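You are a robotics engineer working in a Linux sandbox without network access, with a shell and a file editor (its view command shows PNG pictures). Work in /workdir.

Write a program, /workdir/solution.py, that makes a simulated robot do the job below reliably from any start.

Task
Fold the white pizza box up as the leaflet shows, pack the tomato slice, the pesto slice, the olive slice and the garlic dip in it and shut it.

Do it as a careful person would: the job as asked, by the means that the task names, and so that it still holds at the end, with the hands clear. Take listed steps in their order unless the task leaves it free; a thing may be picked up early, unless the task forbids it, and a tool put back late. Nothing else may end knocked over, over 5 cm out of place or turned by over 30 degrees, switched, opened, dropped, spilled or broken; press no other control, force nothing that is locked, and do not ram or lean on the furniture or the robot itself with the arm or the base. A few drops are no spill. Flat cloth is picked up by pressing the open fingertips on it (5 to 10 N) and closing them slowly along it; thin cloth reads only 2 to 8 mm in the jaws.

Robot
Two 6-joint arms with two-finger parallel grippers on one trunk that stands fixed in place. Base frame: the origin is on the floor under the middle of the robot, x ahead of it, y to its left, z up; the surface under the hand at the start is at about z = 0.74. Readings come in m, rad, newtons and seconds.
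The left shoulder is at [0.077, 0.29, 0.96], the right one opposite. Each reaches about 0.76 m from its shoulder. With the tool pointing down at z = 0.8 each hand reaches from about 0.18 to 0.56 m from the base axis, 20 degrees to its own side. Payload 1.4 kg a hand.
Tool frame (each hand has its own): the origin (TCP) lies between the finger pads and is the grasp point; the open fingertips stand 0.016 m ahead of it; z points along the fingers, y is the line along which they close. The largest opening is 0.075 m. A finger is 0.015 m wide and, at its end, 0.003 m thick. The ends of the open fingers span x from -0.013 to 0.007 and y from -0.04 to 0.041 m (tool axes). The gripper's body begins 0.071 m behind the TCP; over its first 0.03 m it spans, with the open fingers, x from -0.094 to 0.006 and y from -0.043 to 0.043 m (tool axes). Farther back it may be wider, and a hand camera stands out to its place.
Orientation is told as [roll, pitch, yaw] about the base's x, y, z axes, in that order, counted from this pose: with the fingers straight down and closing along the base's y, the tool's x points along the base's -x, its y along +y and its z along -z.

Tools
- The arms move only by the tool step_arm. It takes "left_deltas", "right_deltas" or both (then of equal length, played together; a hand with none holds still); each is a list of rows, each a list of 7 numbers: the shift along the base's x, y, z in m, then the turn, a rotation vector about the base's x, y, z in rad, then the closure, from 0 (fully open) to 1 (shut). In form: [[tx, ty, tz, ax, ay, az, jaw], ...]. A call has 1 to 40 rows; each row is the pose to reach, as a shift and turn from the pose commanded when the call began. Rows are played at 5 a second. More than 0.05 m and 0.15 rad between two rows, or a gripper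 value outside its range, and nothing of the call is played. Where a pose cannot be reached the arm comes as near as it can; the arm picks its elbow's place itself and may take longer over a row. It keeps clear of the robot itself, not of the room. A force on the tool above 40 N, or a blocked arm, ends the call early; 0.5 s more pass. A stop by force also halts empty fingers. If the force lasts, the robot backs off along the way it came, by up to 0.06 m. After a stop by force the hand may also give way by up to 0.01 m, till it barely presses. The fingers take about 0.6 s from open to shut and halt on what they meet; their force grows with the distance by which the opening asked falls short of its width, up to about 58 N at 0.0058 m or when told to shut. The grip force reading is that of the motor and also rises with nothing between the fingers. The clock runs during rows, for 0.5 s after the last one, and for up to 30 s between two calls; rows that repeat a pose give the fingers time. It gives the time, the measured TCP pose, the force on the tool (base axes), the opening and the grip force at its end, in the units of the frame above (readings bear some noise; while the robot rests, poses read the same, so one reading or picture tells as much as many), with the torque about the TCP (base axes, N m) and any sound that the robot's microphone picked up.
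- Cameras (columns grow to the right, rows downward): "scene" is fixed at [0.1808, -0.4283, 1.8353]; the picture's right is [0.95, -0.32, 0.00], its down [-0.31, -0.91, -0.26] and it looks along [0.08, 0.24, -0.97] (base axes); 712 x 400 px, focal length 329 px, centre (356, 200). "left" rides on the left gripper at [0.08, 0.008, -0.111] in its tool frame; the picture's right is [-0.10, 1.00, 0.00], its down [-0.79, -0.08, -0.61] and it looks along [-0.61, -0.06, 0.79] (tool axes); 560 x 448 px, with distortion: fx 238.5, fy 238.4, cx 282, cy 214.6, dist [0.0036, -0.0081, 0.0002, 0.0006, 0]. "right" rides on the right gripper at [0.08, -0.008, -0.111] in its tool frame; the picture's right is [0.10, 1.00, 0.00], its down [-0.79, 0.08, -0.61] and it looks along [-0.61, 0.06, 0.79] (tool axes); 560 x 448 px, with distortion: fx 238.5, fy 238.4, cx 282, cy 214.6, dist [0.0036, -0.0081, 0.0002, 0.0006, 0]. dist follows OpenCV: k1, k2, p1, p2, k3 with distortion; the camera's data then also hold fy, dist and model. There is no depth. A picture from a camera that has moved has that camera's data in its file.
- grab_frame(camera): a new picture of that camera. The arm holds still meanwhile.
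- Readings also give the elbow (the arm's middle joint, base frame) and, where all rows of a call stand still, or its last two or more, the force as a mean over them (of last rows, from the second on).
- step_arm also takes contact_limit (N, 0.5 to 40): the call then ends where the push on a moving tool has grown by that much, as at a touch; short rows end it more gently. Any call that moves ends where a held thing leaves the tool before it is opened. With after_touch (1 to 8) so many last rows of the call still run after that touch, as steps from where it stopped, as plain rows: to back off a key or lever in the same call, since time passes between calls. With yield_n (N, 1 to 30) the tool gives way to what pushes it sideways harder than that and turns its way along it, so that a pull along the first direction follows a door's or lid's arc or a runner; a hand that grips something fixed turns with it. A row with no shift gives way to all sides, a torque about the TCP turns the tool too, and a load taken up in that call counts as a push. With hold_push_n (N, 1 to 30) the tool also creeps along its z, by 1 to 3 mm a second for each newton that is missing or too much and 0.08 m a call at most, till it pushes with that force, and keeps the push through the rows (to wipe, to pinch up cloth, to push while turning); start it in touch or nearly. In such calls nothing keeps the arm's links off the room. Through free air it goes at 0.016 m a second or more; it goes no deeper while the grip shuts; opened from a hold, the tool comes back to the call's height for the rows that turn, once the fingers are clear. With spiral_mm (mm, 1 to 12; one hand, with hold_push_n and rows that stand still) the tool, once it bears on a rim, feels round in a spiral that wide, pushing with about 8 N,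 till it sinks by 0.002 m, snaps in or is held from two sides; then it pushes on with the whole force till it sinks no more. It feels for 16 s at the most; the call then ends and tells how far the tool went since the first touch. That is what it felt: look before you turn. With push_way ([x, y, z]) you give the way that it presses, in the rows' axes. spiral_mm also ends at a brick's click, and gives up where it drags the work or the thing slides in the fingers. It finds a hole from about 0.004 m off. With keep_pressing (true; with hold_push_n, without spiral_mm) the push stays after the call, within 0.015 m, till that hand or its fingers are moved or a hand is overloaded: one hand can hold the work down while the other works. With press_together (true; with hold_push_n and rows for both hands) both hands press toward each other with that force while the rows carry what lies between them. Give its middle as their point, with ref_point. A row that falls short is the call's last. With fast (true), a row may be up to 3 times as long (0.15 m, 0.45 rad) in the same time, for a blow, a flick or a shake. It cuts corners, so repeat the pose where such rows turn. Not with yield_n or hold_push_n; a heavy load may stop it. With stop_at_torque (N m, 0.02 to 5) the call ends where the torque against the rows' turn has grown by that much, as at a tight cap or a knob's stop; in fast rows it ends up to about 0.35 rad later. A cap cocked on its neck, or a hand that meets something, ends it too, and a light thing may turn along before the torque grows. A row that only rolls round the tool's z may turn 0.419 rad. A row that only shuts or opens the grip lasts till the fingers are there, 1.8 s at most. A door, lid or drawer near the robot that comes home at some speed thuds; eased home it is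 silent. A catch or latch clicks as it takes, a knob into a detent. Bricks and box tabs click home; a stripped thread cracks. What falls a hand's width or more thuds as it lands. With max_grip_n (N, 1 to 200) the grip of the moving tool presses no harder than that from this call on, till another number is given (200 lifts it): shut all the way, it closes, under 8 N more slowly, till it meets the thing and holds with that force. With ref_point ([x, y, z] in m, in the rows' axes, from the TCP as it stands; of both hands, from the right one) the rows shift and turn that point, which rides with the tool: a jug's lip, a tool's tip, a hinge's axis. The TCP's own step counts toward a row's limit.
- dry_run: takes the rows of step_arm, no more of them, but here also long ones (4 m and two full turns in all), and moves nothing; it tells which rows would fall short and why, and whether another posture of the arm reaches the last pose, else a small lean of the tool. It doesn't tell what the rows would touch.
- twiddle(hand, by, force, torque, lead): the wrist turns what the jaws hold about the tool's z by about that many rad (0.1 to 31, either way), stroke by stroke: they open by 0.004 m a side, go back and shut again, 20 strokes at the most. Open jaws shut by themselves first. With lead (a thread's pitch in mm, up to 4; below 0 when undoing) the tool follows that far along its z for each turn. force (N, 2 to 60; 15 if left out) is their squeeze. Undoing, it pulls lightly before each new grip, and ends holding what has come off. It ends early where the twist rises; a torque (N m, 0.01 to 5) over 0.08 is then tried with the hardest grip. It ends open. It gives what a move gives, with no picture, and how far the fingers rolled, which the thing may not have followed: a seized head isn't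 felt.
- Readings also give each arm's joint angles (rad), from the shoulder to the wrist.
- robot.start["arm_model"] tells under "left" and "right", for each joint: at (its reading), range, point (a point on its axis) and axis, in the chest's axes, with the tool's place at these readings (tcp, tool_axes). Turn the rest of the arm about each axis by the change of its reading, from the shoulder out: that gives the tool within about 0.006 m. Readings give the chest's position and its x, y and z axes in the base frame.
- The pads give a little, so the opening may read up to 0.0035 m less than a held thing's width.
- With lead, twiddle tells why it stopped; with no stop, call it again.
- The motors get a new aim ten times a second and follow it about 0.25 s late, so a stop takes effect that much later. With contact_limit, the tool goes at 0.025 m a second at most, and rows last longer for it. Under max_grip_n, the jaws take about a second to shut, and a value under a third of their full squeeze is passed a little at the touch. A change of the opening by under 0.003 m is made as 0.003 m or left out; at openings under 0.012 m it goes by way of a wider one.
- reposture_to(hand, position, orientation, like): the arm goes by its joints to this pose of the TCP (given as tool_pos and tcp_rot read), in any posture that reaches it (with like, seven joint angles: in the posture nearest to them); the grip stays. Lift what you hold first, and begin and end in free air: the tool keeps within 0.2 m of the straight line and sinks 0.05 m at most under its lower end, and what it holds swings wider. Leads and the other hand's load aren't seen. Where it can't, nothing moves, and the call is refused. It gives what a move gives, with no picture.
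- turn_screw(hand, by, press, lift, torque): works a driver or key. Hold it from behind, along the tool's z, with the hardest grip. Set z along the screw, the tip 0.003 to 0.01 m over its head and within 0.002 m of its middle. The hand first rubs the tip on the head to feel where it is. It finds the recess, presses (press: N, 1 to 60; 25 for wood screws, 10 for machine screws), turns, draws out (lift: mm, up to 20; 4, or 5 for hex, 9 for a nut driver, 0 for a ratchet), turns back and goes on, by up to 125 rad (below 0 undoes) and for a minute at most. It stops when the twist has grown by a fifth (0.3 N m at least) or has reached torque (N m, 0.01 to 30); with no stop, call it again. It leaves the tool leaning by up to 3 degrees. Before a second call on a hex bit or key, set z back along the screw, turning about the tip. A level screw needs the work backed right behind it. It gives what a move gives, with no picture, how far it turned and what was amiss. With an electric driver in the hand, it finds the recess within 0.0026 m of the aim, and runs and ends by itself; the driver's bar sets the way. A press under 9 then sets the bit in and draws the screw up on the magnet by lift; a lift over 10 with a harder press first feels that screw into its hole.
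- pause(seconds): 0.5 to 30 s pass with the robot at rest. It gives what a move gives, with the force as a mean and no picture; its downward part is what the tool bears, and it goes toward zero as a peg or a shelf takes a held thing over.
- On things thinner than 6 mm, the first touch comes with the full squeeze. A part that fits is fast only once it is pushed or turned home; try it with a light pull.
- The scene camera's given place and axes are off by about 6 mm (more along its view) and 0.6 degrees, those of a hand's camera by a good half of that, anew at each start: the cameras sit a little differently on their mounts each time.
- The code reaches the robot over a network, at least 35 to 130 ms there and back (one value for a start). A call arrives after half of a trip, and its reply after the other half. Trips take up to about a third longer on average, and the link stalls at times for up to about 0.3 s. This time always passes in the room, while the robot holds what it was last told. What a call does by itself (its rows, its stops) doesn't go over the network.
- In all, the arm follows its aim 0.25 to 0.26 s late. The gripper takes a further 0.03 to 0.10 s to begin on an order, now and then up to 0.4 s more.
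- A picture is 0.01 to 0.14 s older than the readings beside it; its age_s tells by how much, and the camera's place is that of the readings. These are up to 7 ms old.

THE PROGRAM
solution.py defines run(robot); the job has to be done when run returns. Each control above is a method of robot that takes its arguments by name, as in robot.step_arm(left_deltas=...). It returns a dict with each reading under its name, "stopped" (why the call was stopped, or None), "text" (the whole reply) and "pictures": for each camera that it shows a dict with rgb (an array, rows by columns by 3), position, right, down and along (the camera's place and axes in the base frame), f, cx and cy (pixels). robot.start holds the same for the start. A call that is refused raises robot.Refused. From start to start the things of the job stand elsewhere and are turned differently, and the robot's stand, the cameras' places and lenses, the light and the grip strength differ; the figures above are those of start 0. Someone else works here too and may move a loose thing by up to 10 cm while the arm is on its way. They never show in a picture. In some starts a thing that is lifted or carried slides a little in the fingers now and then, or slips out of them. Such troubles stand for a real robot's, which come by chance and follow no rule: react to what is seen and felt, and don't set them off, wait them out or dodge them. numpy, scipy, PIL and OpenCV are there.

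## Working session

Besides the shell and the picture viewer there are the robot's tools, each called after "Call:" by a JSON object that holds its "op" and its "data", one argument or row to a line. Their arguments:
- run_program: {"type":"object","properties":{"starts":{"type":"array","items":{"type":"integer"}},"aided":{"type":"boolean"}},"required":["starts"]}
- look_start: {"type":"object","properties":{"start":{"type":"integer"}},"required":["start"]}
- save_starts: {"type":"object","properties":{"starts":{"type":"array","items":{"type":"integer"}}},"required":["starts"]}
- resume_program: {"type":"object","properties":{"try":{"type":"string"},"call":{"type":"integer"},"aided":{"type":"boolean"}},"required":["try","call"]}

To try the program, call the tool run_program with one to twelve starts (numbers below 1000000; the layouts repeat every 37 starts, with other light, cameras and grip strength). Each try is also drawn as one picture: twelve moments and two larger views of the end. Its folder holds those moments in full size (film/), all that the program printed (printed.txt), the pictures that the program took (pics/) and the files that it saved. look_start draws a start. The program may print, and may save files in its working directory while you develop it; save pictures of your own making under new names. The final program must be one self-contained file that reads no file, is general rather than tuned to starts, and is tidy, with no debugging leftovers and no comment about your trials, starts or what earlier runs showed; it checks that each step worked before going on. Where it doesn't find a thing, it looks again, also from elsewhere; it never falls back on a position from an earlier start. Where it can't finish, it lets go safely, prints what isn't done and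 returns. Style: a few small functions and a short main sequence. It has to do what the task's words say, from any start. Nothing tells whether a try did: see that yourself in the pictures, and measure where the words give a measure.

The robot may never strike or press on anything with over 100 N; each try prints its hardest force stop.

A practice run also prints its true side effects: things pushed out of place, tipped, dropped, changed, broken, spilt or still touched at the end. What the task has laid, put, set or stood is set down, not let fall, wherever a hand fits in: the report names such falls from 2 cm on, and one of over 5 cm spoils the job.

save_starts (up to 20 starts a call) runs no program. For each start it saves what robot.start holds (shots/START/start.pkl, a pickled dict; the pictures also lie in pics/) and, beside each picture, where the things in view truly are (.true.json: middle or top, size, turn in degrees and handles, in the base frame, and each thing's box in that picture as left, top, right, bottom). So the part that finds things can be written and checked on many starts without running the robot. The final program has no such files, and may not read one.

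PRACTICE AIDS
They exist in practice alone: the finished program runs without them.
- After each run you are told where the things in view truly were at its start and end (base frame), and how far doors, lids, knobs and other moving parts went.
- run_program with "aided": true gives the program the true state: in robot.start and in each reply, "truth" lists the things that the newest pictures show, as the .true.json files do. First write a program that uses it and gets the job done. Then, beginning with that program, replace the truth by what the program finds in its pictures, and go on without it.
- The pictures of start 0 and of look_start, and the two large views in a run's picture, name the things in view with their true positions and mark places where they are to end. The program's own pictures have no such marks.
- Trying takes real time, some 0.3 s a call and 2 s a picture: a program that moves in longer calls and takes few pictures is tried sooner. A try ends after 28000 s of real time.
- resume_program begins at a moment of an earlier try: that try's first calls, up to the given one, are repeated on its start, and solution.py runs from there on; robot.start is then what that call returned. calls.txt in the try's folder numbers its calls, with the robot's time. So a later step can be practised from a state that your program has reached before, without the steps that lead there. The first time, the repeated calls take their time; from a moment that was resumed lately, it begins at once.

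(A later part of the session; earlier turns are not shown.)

```bash
cd /workdir; cat src/h_food.py
```

```text
# ---------------------------------------------------------------- the food

# The hand leans toward its camera by tilt and to its right by roll, and grips `along` ahead of the food's middle.
Grip = namedtuple("Grip", "tilt along roll")
ANY_GRIP = [Grip(tilt, along, 0) for along in (0, -15, 15) for tilt in (15, 0, 30, 42, -15)]
PLACES = [(0, -71, 0, 0), (55.5, -28, 0, 14), (-55, -28, 0, -14), (0, 20, -24, 0)]          # in the box: X, Y, along, roll
ROW = np.array([(322, 252, -78), (400, 252, -78), (478, 252, -78), (556, 252, -78)])
WIDE = 66.3                                                                                  # of the fingers round a piece
ASIDE = 182                                                                                  # food beyond this y is out of the way


def food_points(name, place):
    """Points all over the top of a piece of food."""
    corners = outline(name)
    rim = np.vstack(np.linspace(corners, np.roll(corners, -1, 0), 1 if name == DIP else 15, endpoint=False))
    flat = np.vstack([rim * share for share in (1, 0.7, 0.4, 0.1)]) @ turn(Z, place[2])[:2, :2].T + place[:2]
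    return np.c_[flat, np.full(len(flat), TABLE + 22)]


def food_room(job, name, points):
    """Least distance of points from the pieces of food other than this one."""
    others = [food_points(*food) for food in job.foods.items() if food[0] != name]
    return cdist(np.maximum(points, (-1e4, -1e4, TABLE + 22)), np.vstack([*others, np.zeros(3)])).min()


def spot_food(job, picture, name, middle, reach, level=0):
    """Score above the least that is believed, and place of a piece of food in a picture."""
    score, place = find_food(name, job.sight.prepare("left", picture), *job.sight.camera("left", picture, job.sight.state),
                             middle, reach, level)
    return score - 0.58, place


def overhead(job, x, y):
    """A picture from the left hand, as steeply from above this place as the arm allows."""
    return job.snap("left", max(job.views("left", np.array([x, y, TABLE])), key=lambda aim: aim.point[2] - 30 * abs(aim.rot[1, 0])))


def survey(job, names):
    """Looks over the table from one place after another, till it has seen these pieces of food."""
    best = dict.fromkeys(names, 0)
    spots = [(430, 260), (430, 40), (580, 170), (280, 130), (300, 380), (500, 400), (300, -80), (540, -100)]
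    for spot in [job.foods[name][:2] for name in names if name in job.foods] + spots + list(np.add(spots, 35)):
        picture = overhead(job, *spot)
        job.sight.new_slack(1.2)
        for name in names:
            score, place = spot_food(job, picture, name, spot, 250)
            if score > best[name]:
                best[name], job.foods[name] = score, place
        if min(best.values()) > 0:
            return
    raise Failed(f"the {min(best, key=best.get)} is not to be seen")


def still_there(job, name, aim, within):
    """Looks at a piece of food from close by; False if it has to be planned for anew."""
    picture, old = job.snap("left", aim), job.foods[name]
    job.sight.new_slack(1.2)
    score, new = spot_food(job, picture, name, old, 110)
    note(None, f'{name[:3]} {score:.2f} moved {(new - old)[:2]} err {(new - job.robot.food(name))[:2]}', end=' ')
    unmoved = np.hypot(*(new - old)[:2]) < within and (name == DIP or abs(sin(new[2] - old[2])) < 0.15)
    if score < -0.25 * unmoved:
        survey(job, [name])
        return False
    job.foods[name] = new
    return unmoved


def hand_on(spot, grip, height=0.0, gap=OPEN):
    """The hand round food that lies at spot (x, y, the hand's heading), or height above it."""
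    frame, rise = turn(Z, spot[2]), 4.5 + 6 * abs(sin(grip.tilt)) + 33 * abs(sin(grip.roll))
    return Aim([*spot[:2], TABLE + rise + height] + frame @ X * (grip.along + 2 * sin(grip.tilt)),
               frame @ turn(X, grip.roll) @ turn(Y, -grip.tilt) @ DOWN, gap)


def carry_path(job, spot, goal, grip):
    """Aims that carry food level from spot to goal, no higher than the other food and the box's walls ask."""
    spots = np.linspace(spot, goal, 9)
    high = 72 if job.sight.angle("front wall") > 45 else 35
    heights = np.interp(np.hypot(*(spots - job.place)[:, :2].T), (200, 250), (high, 35))
    return [hand_on(stop, grip, height, job.arms["left"].ordered_gap) for stop, height in zip(spots, heights)]


def grasps(job, name, grips):
    """The spots and grips at which the left hand can take a piece of food."""
    x, y, yaw = job.foods[name]
    headings = range(-150, 121, 30) if name == DIP else [(yaw + turned + 200) % 360 - 200 for turned in (90, -90)]
    for grip in grips:
        for heading in sorted(headings, key=lambda heading: abs(heading + 60)):
            aims = [hand_on((x, y, heading), grip, height, gap) for height, gap in ((0, WIDE), (60, OPEN))]
            if job.arms["left"].margin(aims) > 0.06 and job.room(aims) > 8 and food_room(job, name, hand_at(aims[0])) > 3:
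                yield (x, y, heading), grip


def plan_carry(job, name, grips, goals):
    """The first spot, grip and goal with which the left hand can carry a piece of food, or None."""
    return next(((spot, grip, np.array(goal, float)) for spot, grip in grasps(job, name, grips) for goal in goals
                 if job.arms["left"].margin(carry_path(job, spot, goal, grip) + [hand_on(goal, grip)]) > 0.04), None)


def fetch(job, name, spot, grip, goal):
    """Takes a piece of food and brings it over goal; False if it has moved or is not held any more."""
    arm = job.arms["left"]
    for height, within in ((60, 15), (HEIGHT[name] + 5, 7)):
        if not still_there(job, name, hand_on(spot, grip, height), within):
            return False
        x, y, yaw = job.foods[name]
        spot = x, y, spot[2] + (name != DIP) * ((yaw - spot[2]) % 180 - 90)
    arm.move([hand_on(spot, grip, height, WIDE) for height in (HEIGHT[name] + 3, 0)], speed=60, wait=0.2)
    arm.move([hand_on(spot, grip, 0, 0)], wait=2.4, grip=7 if name == DIP else 4.6)
    note(None, f'{tuple(grip)} gap {arm.gap:.1f}/{arm.squeeze:.1f}')
    arm.keep_gap()
    if 30 < arm.gap < 55 and arm.move(carry_path(job, spot, goal, grip), speed=150, wait=0.2) and arm.squeeze > 1:
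        return True
    back_off(job)
    survey(job, [name])
    return False


def back_off(job):
    """Opens the left hand where it is, and lifts it clear of the food and the walls."""
    point, rot = job.arms["left"].where()
    job.arms["left"].move([Aim(point, rot, 58)] * 3 + [Aim(np.r_[point[:2], max(point[2], TABLE + 75)], rot, 58)], speed=90)


def set_down(job, name, goal, grip, level=0):
    """Lowers the food onto goal; beside a wall it comes in slanting, from the middle of the box."""
    arm = job.arms["left"]
    entry = goal + job.way(-0.4 * grip.roll, 0.8 * abs(grip.roll))
    way = [(entry, level + 60), (goal, level + 24)] if level else [(goal, 30)]
    if (arm.move([hand_on(spot, grip, height, arm.ordered_gap) for spot, height in [*way, (goal, level + 12)]], speed=90)
            and arm.move([hand_on(goal, grip, level, arm.ordered_gap)], speed=40, wait=0.2)):
        note(None, f'down {arm.gap:.1f}/{arm.squeeze:.1f}', end=' ')
        arm.move([hand_on(goal, grip, level, 58)] * 4 + [hand_on(goal, grip, level + 25, 58)], speed=50)
        arm.move([carry_path(job, goal, goal, grip)[0]], speed=120)
    else:
        back_off(job)
    job.foods[name] = np.add(goal, (0, 0, 90))


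def slide_path(job, name, pull, rot, level=0):
    """Aims that draw a piece of food along by pull, under a light press of the fingertips."""
    lengthwise = (name != DIP) * (unit(pull) @ turn(Z, job.foods[name][2]) @ Y) ** 4
    spot = np.r_[job.foods[name][:2], TABLE + level + HEIGHT[name]] + (8 + 17 * lengthwise) * unit(pull)
    return [Aim(spot + share * pull + height * Z, rot, 12, (4, 0, TIP), push * (0.3 * share * unit(pull) - Z)) for share, height, push in
            ((0, 55, 0), (0, 10, 0), (0, 0, 0), (0, 0, 3), (0, 0, 3), (1, 0, 3), (1, 0, 3), (1, 2, 0), (1, 55, 0))]


def draw_in(job, name):
    """Slides a piece of food that no grip reaches toward the middle of the table."""
    middle = np.r_[job.foods[name][:2], TABLE]
    pulls = [turn(Z, swing) @ unit((400, 200, TABLE) - middle) * length for length in (70, 40) for swing in (0, 35, -35, 70, -70)]
    pull = max(pulls, key=lambda pull: min(food_room(job, name, food_points(name, job.foods[name]) + pull), 25))
    leans = [turn(Z, way) @ X * lean for lean in (10, 22, 34, 44) for way in range(0, 360, 30)]
    ways = [(hand, slide_path(job, name, pull, facing(bearing(hand, middle) + swing, lean)))
            for hand in HANDS for lean in leans for swing in (0, 60, -60)]
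    hand, path = max(ways, key=lambda way: min(job.arms[way[0]].margin(way[1][::2]), job.room(way[1][2:6:3]) / 100, 0.08))
    job.rest(other(hand))
    job.travel(hand, path[0])
    job.arms[hand].move(path[1:], speed=50)
    note(job, f'slid {pull} {job.robot.food(name) - job.foods[name]}', hand=hand)
    job.rest("right")
    survey(job, [name])


def park(job, names):
    """One step toward getting these pieces into the row beside the work, where they are easy to take."""
    if not any(any(grasps(job, name, ANY_GRIP)) for name in names):
        return draw_in(job, names[0])
    untidy = [name for name, place in job.foods.items() if place[1] > ASIDE and cdist([place[:2]], ROW[:, :2]).min() > 9]
    anywhere = [(x, y, heading) for y in (250, 290, 330) for heading in (-80, 0) for x in range(320, 580, 20)]
    for pieces, places in ((names, ROW), (untidy, ROW), (names, anywhere), (untidy, anywhere[::-1])):
        for name in pieces:
            goals = [goal for goal in places if food_room(job, name, food_points(name, np.add(goal, (0, 0, 90)))) > 20]
            plan = plan_carry(job, name, ANY_GRIP, goals)
            if plan:
                return fetch(job, name, *plan) and set_down(job, name, plan[2], plan[1])
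    draw_in(job, (untidy + names)[0])


def clear_table(job):
    survey(job, FOODS)
    for _ in range(16):
        stray = [name for name in FOODS if food_points(name, job.foods[name])[:, 1].min() < ASIDE]
        if not stray:
            return job.rest("left")
        park(job, sorted(stray, key=lambda name: -job.foods[name][1]))
    raise Failed("the food is still in the way")


def lies_in_place(job, name, x, y):
    """Looks whether a piece of food lies in the box, and slides it onto its place there if it is off."""
    for _ in range(3):
        picture = overhead(job, *job.at(x, y)[:2])
        job.sight.fit("left", [picture])
        score, job.foods[name] = spot_food(job, picture, name, job.at(x, y), 45, CARD)
        if score < -0.05:
            job.foods[name] = job.at(x, y)
            survey(job, [name])
        pull = np.r_[job.at(x, y)[:2] - job.foods[name][:2], 0]
        note(None, f'  in box {score:.2f} pull {(pull @ turn(Z, job.yaw))[:2]} true {job.robot.food(name, True)}')
        if np.hypot(*(job.foods[name] - job.place)[:2]) > 110:
            return False
        if abs(pull @ job.way(1, 0)) < 3.8 and abs(pull @ job.way(0, 1)) < 6:
            break
        path = slide_path(job, name, pull, facing(job.yaw - 90, job.way(-x / 4, 28)), CARD)
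        job.travel("left", path[0])
        job.arms["left"].move(path[1:], speed=30)
    return True


def pack(job, name, x, y, along, roll):
    """Sets a piece of food down at its place in the box."""
    def goal():
        return np.r_[job.at(x - roll / 10, y - along / 8)[:2], job.yaw - 90]

    job.rest("right")
    for _ in range(8):
        plan = plan_carry(job, name, [Grip(tilt, along, 0) for tilt in (30, 25, 34)], [goal()])
        if not plan:
            park(job, [name])
        elif fetch(job, name, *plan):
            spot, grip, over = plan
            job.sight.load = food_points(name, over + (0, 0, 90)) + 68 * Z
            try:
                job.approach("left", carry_path(job, over, over, grip)[0])
            except Failed:
                job.arms["left"].move(carry_path(job, over, spot, grip), speed=150)
                set_down(job, name, spot, grip)
                raise
            finally:
                job.sight.load = None
            set_down(job, name, goal(), grip._replace(roll=roll), CARD)
            if lies_in_place(job, name, x, y):
                return
    raise Failed(f"the {name} is not packed")
```

```bash
cd /workdir; cat src/a_arm.py src/b_box.py src/e_job.py
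```

```text
"""Folds the pizza box, packs the three slices and the dip, and shuts the lid.

Lengths are in mm, angles in degrees unless named otherwise, forces in N.
The box frame has its origin under the middle of the floor panel, Y toward the
front wall and X to the side that is farther from the robot.
"""
from collections import namedtuple
from contextlib import suppress

import cv2
import numpy as np
from scipy.ndimage import map_coordinates
from scipy.spatial.distance import cdist
from scipy.spatial.transform import Rotation

X, Y, Z = np.eye(3)
TABLE = 740.0
HANDS = ("left", "right")
DOWN = np.diag([-1.0, 1.0, -1.0])


class Failed(Exception):
    """A step cannot be finished."""


def spin(vector):
    """Rotation matrix of a rotation vector in rad."""
    return cv2.Rodrigues(np.asarray(vector, float))[0]


def turn(axis, degrees):
    return spin(np.multiply(axis, np.radians(degrees)))


def between(start, end):
    """Rotation vector in rad that takes one orientation to another."""
    return Rotation.from_matrix(end @ start.T).as_rotvec()


def sin(degrees):
    return np.sin(np.radians(degrees))


def cos(degrees):
    return np.cos(np.radians(degrees))


def unit(vector):
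    return vector / (np.linalg.norm(vector, axis=-1, keepdims=True) + 1e-12)


# ---------------------------------------------------------------- the arms

SHOULDER = {"left": np.array([60.0, 300, 960]), "right": np.array([60.0, -300, 960])}
UPPER, FORE, WRIST, ELBOW_BEND = 264.0, 252.2, 74.0, 0.2403
WRIST_TO_TCP = np.array([44.0, 0, 166.3])
JOINT_LIMIT = np.array([2.5, 2.059, 3.054, 1.536, 1.536, 2.059])
STIFFNESS = np.array([360, 360, 360, 14, 14, 10]) * 1e3      # of the joints, N mm per rad
FLEX = np.array([0, 0.5, 1.2, 9, 9, 0]) * 1e-6               # bending the motors do not read, rad per N mm
TIP, OPEN, FULL_GRIP = 15.5, 75.0, 200
PLATE_FRONT, PLATE_BOTTOM = 180, 815                         # the room that the robot keeps round its own plate

# A place for the hand: tool point `at` is at `point` and pushes on what it touches with `push`.
Aim = namedtuple("Aim", "point rot gap at push", defaults=(OPEN, (0, 0, TIP), (0, 0, 0)))


def joints(hand, pos, rot):
    """Joint angles in rad for a TCP pose, and how far (rad) they keep from their limits."""
    wrist = pos - rot @ WRIST_TO_TCP - SHOULDER[hand]
    azimuth = np.arctan2(wrist[1], wrist[0])
    local = spin(-azimuth * Z) @ rot
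    pitch = np.arctan2(local[0, 2], local[2, 2]) % (2 * np.pi)
    side = np.arcsin(np.clip(local[1, 2], -1, 1))
    rest = (spin(pitch * Y) @ spin(-side * X)).T @ local
    out = np.hypot(*wrist[:2]) - 20 - WRIST * np.sin(pitch)
    up = wrist[2] - WRIST * np.cos(pitch)
    span = np.hypot(out, up)
    elbow = np.arccos(np.clip((span ** 2 - UPPER ** 2 - FORE ** 2) / (2 * UPPER * FORE), -1, 1))
    lift = np.arctan2(out, up) - np.arctan2(FORE * np.sin(elbow), UPPER + FORE * np.cos(elbow))
    q = np.array([azimuth, lift, elbow + ELBOW_BEND, pitch - lift - elbow - ELBOW_BEND, side,
                  np.arctan2(rest[1, 0], rest[0, 0])])
    return q, min((UPPER + FORE - span) / 100, *(JOINT_LIMIT - abs(q)))


def links(hand, q):
    """TCP pose, and a point on each joint's axis and its direction."""
    base = spin(q[0] * Z)
    shoulder = SHOULDER[hand] + base @ (20 * X)
    elbow = shoulder + base @ spin(q[1] * Y) @ (UPPER * Z)
    knuckle = elbow + base @ spin((q[1] + q[2] - ELBOW_BEND) * Y) @ (FORE * Z)
    pitched = base @ spin(q[1:4].sum() * Y)
    wrist = knuckle + pitched @ (WRIST * Z)
    rot = pitched @ spin(-q[4] * X) @ spin(q[5] * Z)
    points = np.array([SHOULDER[hand], shoulder, elbow, knuckle, wrist, wrist])
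    axes = np.array([Z, base @ Y, base @ Y, base @ Y, -pitched @ X, rot @ Z])
    return wrist + rot @ WRIST_TO_TCP, rot, points, axes


def torques(hand, q, point=(0, 0, 0), force=(0, 0, 0)):
    """Joint torques in N mm from the arm's weight, and from a force on the tool."""
    _, rot, points, axes = links(hand, q)

    def moments(place, load):
        return np.sum(np.cross(place - points, load) * axes, axis=1)

    masses = ((2, 1.5, points[1:3].mean(0)), (3, 1.5, points[2:4].mean(0)), (4, 0.4, points[4]),
              (5, 0.8, points[4] + rot @ (10, 0, 80)))
    weight = sum(moments(place, -9.8 * mass * Z) * (np.arange(6) < upto) for upto, mass, place in masses)
    return weight, moments(point, force)


def true_pose(hand, q, fault):
    """Where the TCP is when the motors read q; fault holds joint offsets, base tilt and a shift."""
    pos, rot, _, _ = links(hand, q + fault[:6] + FLEX * torques(hand, q)[0])
    tilt = spin(fault[6:9])
    return SHOULDER[hand] + tilt @ (pos - SHOULDER[hand]) + fault[9:12], tilt @ rot


def hand_points(gap):
    """Points on the gripper and its camera, in the tool frame."""
    points = [(x, y, z) for x in np.linspace(-94, 6, 5) for y in (-45, 0, 45) for z in (-71, -101)]
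    points += [(x, y, z) for x in (-73, -44, -15, 30) for y in (-25, 25) for z in (-130, -180)]
    points += [(x, y, z) for x in (65, 100) for y in (-22, 22) for z in (-105, -135)]
    for z, back, thick in ((0, -20, 7), (-22, -40, 13), (-39, -60, 19), (-54, -94, 24)):
        points += [(x, s * (gap / 2 + thick), z) for x in (back, back / 2, 6) for s in (1, -1)]
    return np.array(points, float)


def hand_at(aim):
    return aim.point + (hand_points(aim.gap) - aim.at) @ aim.rot.T


def arm_balls(hand, q, gap):
    """Centres and radii of balls that fill the arm and mark the hand."""
    pos, rot, points, _ = links(hand, q)
    spine = np.vstack([points[1:5], pos + rot @ (-44, 0, -110)])
    centres = np.vstack([np.linspace(a, b, count) for a, b, count in zip(spine, spine[1:], (8, 8, 3, 3))])
    fingers = pos + np.vstack([hand_points(gap), (0, 0, TIP)]) @ rot.T
    return np.vstack([centres, fingers]), np.r_[np.full(len(centres), 40), np.full(len(fingers), 5)]


def read_pose(reply, hand):
    return (np.multiply(reply[hand + "_tool_pos"], 1000),
            Rotation.from_euler("xyz", reply[hand + "_tcp_rot"]).as_matrix() @ DOWN)


class Arm:
    """Moves one hand to true places, allowing for its faults and for the give of its joints."""

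    def __init__(self, robot, hand, fault):
        self.robot, self.hand, self.fault = robot, hand, fault
        self.reply = robot.start
        self.ordered = read_pose(robot.start, hand)
        self.ordered_gap, self.grip, self.clicks = OPEN, FULL_GRIP, 0
        self.trim = np.zeros(3)      # what a close look showed the tool to be off by, here

    @property
    def gap(self):
        return self.reply[self.hand + "_finger_gap"] * 1000

    @property
    def force(self):
        return np.array(self.reply[self.hand + "_force"])

    @property
    def squeeze(self):
        return self.reply[self.hand + "_grip_force"]

    def keep_gap(self):
        """From now on the fingers stay where they are: under a limit on the force they would creep into a soft thing."""
        self.ordered_gap = self.gap - self.squeeze / 10

    def where(self, at=(0, 0, TIP)):
        """True place of a tool point, and the tool's orientation."""
        pos, rot = true_pose(self.hand, joints(self.hand, *read_pose(self.reply, self.hand))[0], self.fault)
        return pos + self.trim + rot @ at, rot

    def order_for(self, aim):
        """Joint angles to order for an aim, their margin to the arm's limits, and the angles that will be read."""
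        tilt = spin(-self.fault[6:9])
        pos = aim.point - aim.rot @ aim.at - self.fault[9:12] - self.trim
        q, margin = joints(self.hand, SHOULDER[self.hand] + tilt @ (pos - SHOULDER[self.hand]), tilt @ aim.rot)
        weight, load = torques(self.hand, q, aim.point, aim.push)
        read = q - self.fault[:6] - FLEX * (weight - load)
        order = read + load / STIFFNESS
        return order, min(margin, *(JOINT_LIMIT - abs(order)), order[2] - ELBOW_BEND - 0.1), read

    def miss(self, aim):
        """How far the tool point lies from its aim."""
        (pos, rot), (due, due_rot, _, _) = read_pose(self.reply, self.hand), links(self.hand, self.order_for(aim)[2])
        return pos - due + (rot - due_rot) @ aim.at

    def margin(self, aims):
        """How well the aims keep from the joints' limits (rad) and from the robot's plate (100 mm)."""
        points = np.vstack([hand_at(aim) for aim in aims])
        return min(np.maximum(points[:, 0] - PLATE_FRONT, PLATE_BOTTOM - points[:, 2]).min() / 100,
                   *(self.order_for(aim)[1] for aim in aims))

    def poses_to(self, start, q, speed):
        """Poses from start to the joint angles q: straight, or by the joints where the turn is large or the line out of reach."""
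        end, q0 = links(self.hand, q)[:2], joints(self.hand, *start)[0]
        shift, swing = end[0] - start[0], between(start[1], end[1])
        count = int(max(np.linalg.norm(shift) * 5 / speed, np.linalg.norm(swing) / min(0.14, speed / 700))) + 1
        line = [(start[0] + shift * (i + 1) / count, spin(swing * (i + 1) / count) @ start[1]) for i in range(count)]
        if abs(q - q0)[[0, 4, 5]].max() < 0.6 and all(joints(self.hand, *pose)[1] > 0.01 for pose in line[:-1]):
            return line
        count = int(max(count - 1, abs(q - q0).sum() / 0.145, np.linalg.norm(shift) / 30)) + 1
        return [links(self.hand, q0 + (q - q0) * (i + 1) / count)[:2] for i in range(count)]

    def move(self, aims, speed=220, wait=0.0, grip=None):
        """Goes through the aims at speed mm/s and rests wait seconds; False if it was stopped.

        A limit on the grip's force lasts till the fingers have been opened.
        """
        self.grip = grip or (self.grip if self.ordered_gap < 30 else FULL_GRIP)
        steps = [(self.ordered, self.ordered_gap)]
        for aim in aims:
            q, margin, _ = self.order_for(aim)
            if margin < 0:
                raise Failed(f"the {self.hand} arm does not reach {np.round(aim.point)}")
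            poses = self.poses_to(steps[-1][0], q, speed)
            steps += zip(poses, np.linspace(steps[-1][1], aim.gap, len(poses) + 1)[1:])
        steps = steps[1:] + steps[-1:] * round(wait * 5)
        return all(self.play(steps[i:i + 40]) for i in range(0, len(steps), 40))

    def play(self, steps):
        start = self.ordered
        rows = [np.r_[(pos - start[0]) / 1000, between(start[1], rot), np.clip(1 - gap / OPEN, 0, 1)].tolist()
                for (pos, rot), gap in steps]
        try:
            self.reply = self.robot.step_arm(**{self.hand + "_deltas": rows}, max_grip_n=self.grip)
        except self.robot.Refused as refusal:
            raise Failed(f"a move was refused: {refusal}") from refusal
        self.ordered, self.ordered_gap = steps[-1]
        self.clicks += str(self.reply.get("heard")).count("click")
        short = "out of reach" in self.reply["text"]
        if short or self.reply["stopped"]:
            self.ordered = read_pose(self.reply, self.hand)
        if short:
            raise Failed(f"the {self.hand} arm falls short of its aim")
        return not self.reply["stopped"]


# ---------------------------------------------------------------- the blank

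CARD = 3.0
# A panel hangs on its parent by a crease through `hinge`; flat, it extends from there along `out`.
Panel = namedtuple("Panel", "parent hinge out corners")


def whole(half):
    return half + [(-x, y) for x, y in half[::-1]]


def blank():
    panels = {
        "floor": Panel(None, (0, 0), (0, 1), whole([(91.5, 96.5), (91.5, -96.5)])),
        "front wall": Panel("floor", (0, 96.5), (0, 1), whole([(93, 149.5), (93, 96.5)])),
        "wall top": Panel("front wall", (0, 149.5), (0, 1), whole([(88.5, 156.5), (88.5, 149.5)])),
        "inner wall": Panel("wall top", (0, 156.5), (0, 1), whole([(85, 207), (88, 156.5)])),
        "back wall": Panel("floor", (0, -96.5), (0, -1), whole([(91.5, -96.5), (91.5, -149.5)])),
        "lid": Panel("back wall", (0, -149.5), (0, -1), whole([(87, -149.5), (87, -333)])),
        "flap": Panel("lid", (0, -333), (0, -1), whole([(82, -333), (70, -378)])),
    }
    ear = [(94.5, 93), (94.5, 152), (131, 152), (143, 134), (143, 93)]
    wing = [(87, -155), (95, -157), (104, -163), (113, -173), (122, -185), (132, -204), (132, -309), (87, -326)]
    for name, s in (("far", 1), ("near", -1)):
        side = name + " side"
        panels[side] = Panel("floor", (91.5 * s, 0), (s, 0), [(x * s, y) for x, y in
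                                                              ((91.5, 93), (145, 93), (145, -93), (91.5, -93))])
        panels[name + " wing"] = Panel("lid", (87 * s, -250), (s, 0), [(x * s, y) for x, y in wing])
        for end, e in (("front", 1), ("back", -1)):
            panels[f"{name} {end} ear"] = Panel(side, (118 * s, 93 * e), (0, e), [(x * s, y * e) for x, y in ear])
    return {name: p._replace(corners=np.float32(p.corners)) for name, p in panels.items()}


PANELS = blank()
NAMES = list(PANELS)


def panel_edges():
    """Points round each panel: its number, the panel creased to it there (or -1), flat place and outward direction."""
    found = []
    slots = [np.float32([(s - 18.3, 87.3), (s + 18.3, 87.3), (s + 18.3, 91.7), (s - 18.3, 91.7)]) for s in (-50.4, 50.4)]
    shapes = [(i, p.corners, 1) for i, p in enumerate(PANELS.values())] + [(0, slot, -1) for slot in slots]
    for number, corners, sense in shapes:
        for a, b in zip(corners, np.roll(corners, -1, 0)):
            out = unit(b - a)[::-1] * (1, -1) * sense * np.sign(cv2.contourArea(corners, True))
            count = max(1, int(np.linalg.norm(b - a) / 6))
            for point in a + np.outer((np.arange(count) + 0.5) / count, b - a):
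                partner = max(i if i != number and cv2.pointPolygonTest(p.corners, tuple(point + 0.5 * out), False) >= 0
                              else -1 for i, p in enumerate(PANELS.values()))
                beyond = 1.0 if partner >= 0 else 2.5 * (point[1] > 206.9 and 34 < abs(point[0]) < 66)
                found.append((number, partner, *(point + beyond * out), 0, *out, 0))
    found = np.array(found)
    return found[:, 0].astype(int), found[:, 1].astype(int), found[:, 2:5], found[:, 5:]


EDGE_PANEL, EDGE_PARTNER, EDGE_POINT, EDGE_OUT = panel_edges()


def lineage(name):
    return [] if name is None else [name] + lineage(PANELS[name].parent)


CARRIES = np.array([[other in lineage(name) for other in NAMES] for name in NAMES])


def panel_frames(place, angles):
    """Origin and axes of each panel's flat coordinates, for the box at (x, y, yaw) with these crease angles."""
    frames = {None: (np.array([place[0], place[1], TABLE + CARD / 2]), turn(Z, place[2]))}
    for (name, panel), angle in zip(PANELS.items(), angles):
        origin, axes = frames[panel.parent]
        hinge, fold = np.r_[panel.hinge, 0], turn(np.cross([*panel.out, 0], Z), angle)
        frames[name] = origin + axes @ (hinge - fold @ hinge), axes @ fold
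    return np.array([frames[n][0] for n in NAMES]), np.array([frames[n][1] for n in NAMES])


def hidden(points, eye, origins, axes):
    """Which points lie behind a panel, seen from the eye."""
    covered = np.zeros(len(points), bool)
    for panel, origin, frame in zip(PANELS.values(), origins, axes):
        far, near = (points - origin) @ frame, (eye - origin) @ frame
        cross = far + (near - far) * (far[:, 2] / (far[:, 2] - near[2] + 1e-9))[:, None]
        sides = np.roll(panel.corners, -1, 0) - panel.corners
        arms = cross[:, None, :2] - panel.corners
        wind = sides[:, 0] * arms[..., 1] - sides[:, 1] * arms[..., 0]
        covered |= (far[:, 2] * near[2] < 0) & ((wind > 0).all(1) | (wind < 0).all(1))
    return covered


def distance_to(points, panel, origin, frame):
    """Distances of points from a panel's middle plane, within its outline."""
    local = (points - origin) @ frame
    outward = unit(np.roll(panel.corners, -1, 0) - panel.corners)[:, ::-1] * (1, -1)
    outward = outward * np.sign(cv2.contourArea(panel.corners, True))
    beyond = np.sum((local[:, None, :2] - panel.corners) * outward, -1).max(1)
    return np.hypot(np.maximum(beyond, 0), local[:, 2])


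# ---------------------------------------------------------------- working at the box

REST = {"left": np.array([290.0, 330, 940]), "right": np.array([290.0, -400, 940])}


def facing(heading, lean=(0, 0, 0)):
    """Tool orientation: the camera looks toward heading, the hand leans along the vector lean (degrees long)."""
    return spin(np.radians(np.cross(Z, lean))) @ turn(Z, heading) @ DOWN


def other(hand):
    return HANDS[hand == "left"]


def bearing(hand, target):
    return np.degrees(np.arctan2(*(target - SHOULDER[hand])[1::-1]))


class Job:
    """The robot's two arms, and what is known of the box and of the food."""

    def __init__(self, robot):
        self.robot, self.sight, self.foods = robot, Sight(robot), {}
        self.arms = {hand: Arm(robot, hand, self.sight.state[FAULT[hand]]) for hand in HANDS}
        reply = robot.pause(seconds=0.5)
        for hand, arm in self.arms.items():
            arm.reply, arm.ordered = reply, read_pose(reply, hand)
            picture = self.grab(hand)
            (eye, axes), (pos, rot) = told_pose(picture), arm.ordered
            self.sight.mount[hand] = rot.T @ (eye - pos), rot.T @ axes
            self.sight.lens[hand] = dict(picture, clear=self.sight.clear_view(hand, picture))

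    def grab(self, camera):
        return self.robot.grab_frame(camera=camera)["pictures"][camera]

    @property
    def place(self):
        return self.sight.state[PLACE].copy()

    @property
    def yaw(self):
        return self.sight.state[2]

    def way(self, x, y, z=0):
        """A direction of the box frame in the base frame."""
        return turn(Z, self.yaw) @ (x, y, z)

    def at(self, x, y, z=0):
        """A point of the box frame in the base frame."""
        return np.r_[self.sight.state[:2], TABLE] + self.way(x, y, z)

    def panel(self, name, angles={}):
        """Origin and axes of a panel's flat coordinates, were these creases at these angles."""
        origins, frames = panel_frames(self.place, [angles.get(other, self.sight.angle(other)) for other in NAMES])
        return origins[NAMES.index(name)], frames[NAMES.index(name)]

    def snap(self, hand, aim):
        self.travel(hand, aim)
        return self.grab(hand)

    def views(self, hand, target):
        """Aims in reach and in free air from which the hand's camera sees target."""
        aims = [view_of(target, bearing(hand, target) + swing, pitch, side, distance) for swing in (-90, -45, 0, 45, 90)
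                for pitch in (-15, 5, 25, 45) for side in (-30, 0, 30) for distance in (250, 310)]
        return [aim for aim in aims if self.arms[hand].margin([aim]) > 0.12 and self.room([aim]) > 45]

    def look(self, hand, names=()):
        """Updates the belief from the two views that tell most about the named creases, or from the next best."""
        origins, frames = panel_frames(self.sight.state[PLACE], self.sight.state[ANGLES])
        target = np.mean([origins[i] + frames[i] @ [*PANELS[NAMES[i]].corners.mean(0), 0]
                          for i in map(NAMES.index, names or ["floor"])], 0)
        aims = self.views(hand, target)
        told = np.array([self.sight.telling(self.sight.lens[hand], aim.point, aim.rot @ self.sight.mount[hand][1], names)
                         for aim in aims])
        for _ in range(3):
            known, pictures = 0, []
            for _ in range(2):
                best = np.argmin(np.sum(1 / (known + told + 2), 1))
                known = known + told[best]
                told[[np.linalg.norm(aim.point - aims[best].point) < 90 for aim in aims]] = 0
                pictures.append(self.snap(hand, aims[best]))
            if self.sight.fit(hand, pictures):
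                return
        raise Failed("the box is not to be seen")

    def approach(self, hand, aim):
        """Travels to an aim close over the box, and sees there by how much the fingertips are off."""
        arm, picture, expected = self.arms[hand], self.snap(hand, aim), self.place
        if not self.sight.fit(hand, [picture], slack=4) or np.hypot(*(self.place - expected)[:2]) > 18:
            raise Failed("the box has been moved")
        slack, eye = self.sight.state[SLACK], self.sight.camera(hand, picture, self.sight.state)[0]
        arm.trim = slack[:3] + np.cross(slack[3:], arm.where()[0] - eye)

    def travel(self, hand, aim):
        """Brings the hand through free air to an aim, by the lowest way that is clear of the box."""
        arm = self.arms[hand]
        arm.trim = np.zeros(3)
        here = Aim(*arm.where(), arm.ordered_gap)
        tip = aim.point + aim.rot @ np.subtract(here.at, aim.at)
        there = aim._replace(point=tip, at=here.at, push=here.push)

        def room(way):
            poses = [arm.ordered]
            for stop in way:
                poses += arm.poses_to(poses[-1], arm.order_for(stop)[0], 180)
            poses = [true_pose(hand, joints(hand, *pose)[0], arm.fault) for pose in poses]
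            return self.room([Aim(*pose, max(here.gap, aim.gap), (0, 0, 0)) for pose in poses])

        def raised(stop, height, ahead=0):
            return stop._replace(point=np.maximum(stop.point, (ahead, -np.inf, TABLE + height)))

        ways = [[there]] + [[raised(here, height), raised(there, height), there] for height in (100, 150, 220, 300)]
        ways += [[raised(here, height), raised(here, height, ahead), raised(there, height, ahead), raised(there, height), there]
                 for height in (100, 150, 220) for ahead in (320, 370)]
        ways = [way for way in ways if arm.margin(way) > 0] or ways[:1]
        enough = min(25, self.room([here]) - 2, self.room([there]) - 2)
        arm.move(next((way for way in ways if room(way) >= enough), None) or max(ways, key=room), wait=0.2)
        if np.linalg.norm(arm.miss(there)) > 3:
            arm.ordered = read_pose(arm.reply, hand)
            arm.move([there], wait=0.2)

    def room(self, aims, besides=()):
        """Least distance of the hand, beyond its fingertips, from the table and from the box's panels."""
        points = np.vstack([hand_at(aim) for aim in aims])
        frames = zip(PANELS.items(), *panel_frames(self.sight.state[PLACE], self.sight.state[ANGLES]))
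        plate = np.maximum(points[:, 0] - PLATE_FRONT + 15, PLATE_BOTTOM - points[:, 2]).min()
        return min(points[:, 2].min() - TABLE, plate, *(distance_to(points, panel, origin, frame).min()
                                                        for (name, panel), origin, frame in frames if name not in besides))

    def apart(self, hand, aims, partner=None):
        """Least distance between an arm at these aims and the other arm, as it stands or at the aim partner."""
        second = self.arms[other(hand)]
        q = second.order_for(partner)[2] if partner else joints(second.hand, *read_pose(second.reply, second.hand))[0]
        centres, radii = arm_balls(second.hand, q, partner.gap if partner else second.gap)
        balls = [arm_balls(hand, self.arms[hand].order_for(aim)[2], aim.gap) for aim in aims]
        return min((cdist(centres, points) - radii[:, None] - sizes).min() for points, sizes in balls)

    def rest(self, hand):
        if np.linalg.norm(self.arms[hand].where()[0] - REST[hand]) > 15:
            self.travel(hand, Aim(REST[hand], facing(0)))

    def let_go(self, hand):
        """Opens a hand that is down at the work, and lifts it off."""
        arm = self.arms[hand]
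        point, rot = arm.where()
        arm.ordered, gap = read_pose(arm.reply, hand), min(OPEN, arm.gap + 20)
        ways = [[Aim(point, rot, gap)] * 4 + [Aim(point + way, rot, gap)] for way in (70 * Z, -70 * rot[:, 2], 20 * Z, 0)]
        if point[2] < TABLE + 110:
            arm.move(max(ways, key=lambda way: min(arm.margin(way), 0)), speed=80)

    def withdraw(self):
        for step in (self.let_go, self.rest):
            for hand in HANDS:
                with suppress(Failed):
                    step(hand)


def reachable(job, hand, target, rots, path):
    """The first of the orientations, leant toward the shoulder as need be, that keeps path(rot) well in reach."""
    inward = unit((SHOULDER[hand] - target) * (1, 1, 0))
    rots = [spin(np.radians(lean) * np.cross(Z, inward)) @ rot for lean in range(0, 41, 5) for rot in rots]
    return max(rots, key=lambda rot: min(job.arms[hand].margin(path(rot)), 0.12))


def view_of(target, heading, pitch, side, distance):
    """An aim from which a hand's camera sees target in the clear part of its picture."""
    rot = facing(heading, turn(Z, heading) @ (-pitch, side, 0))
    return Aim(target - distance * rot @ unit(np.array([-0.3, 0, 1])), rot, at=(80, 0, -111))


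def calibrate(job):
    """Finds the blank, then learns the faults of each arm from several views of it."""
    picture = job.grab("scene")
    score, job.sight.state[PLACE] = find_blank(job.sight.prepare("scene", picture), *told_pose(picture))
    job.sight.fit("scene", [picture])
    job.rest("left")
    for hand, spots in (("right", ((0, 60), (0, -120))), ("left", ((0, 150), (0, 100)))):
        arm, seen = job.arms[hand], 0
        for i, (swing, pitch, side) in enumerate(((0, 10, 0), (75, 0, 20), (-75, 10, -20), (0, 40, 0), (75, 25, -20), (-75, 30, 20))):
            target = job.at(*spots[i % 2])
            ahead = bearing(hand, target)
            for lean in range(0, 60, 10):
                aim = view_of(target, ahead + swing, pitch, 0, 270)
                tilt = turn(turn(Z, ahead) @ Y, -lean) @ turn(turn(Z, ahead) @ X, side)
                aim = aim._replace(point=target + tilt @ (aim.point - target), rot=tilt @ aim.rot)
                if arm.margin([aim]) > 0.15 and (aim.point + aim.rot @ (-80, 0, 127))[2] > TABLE + 60:
                    picture = job.snap(hand, aim)
                    job.sight.fit(hand, [picture])
                    if seen < 3:
                        job.sight.learn_mount(hand, picture)
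                    seen += 1
                    break
        job.rest(hand)
```

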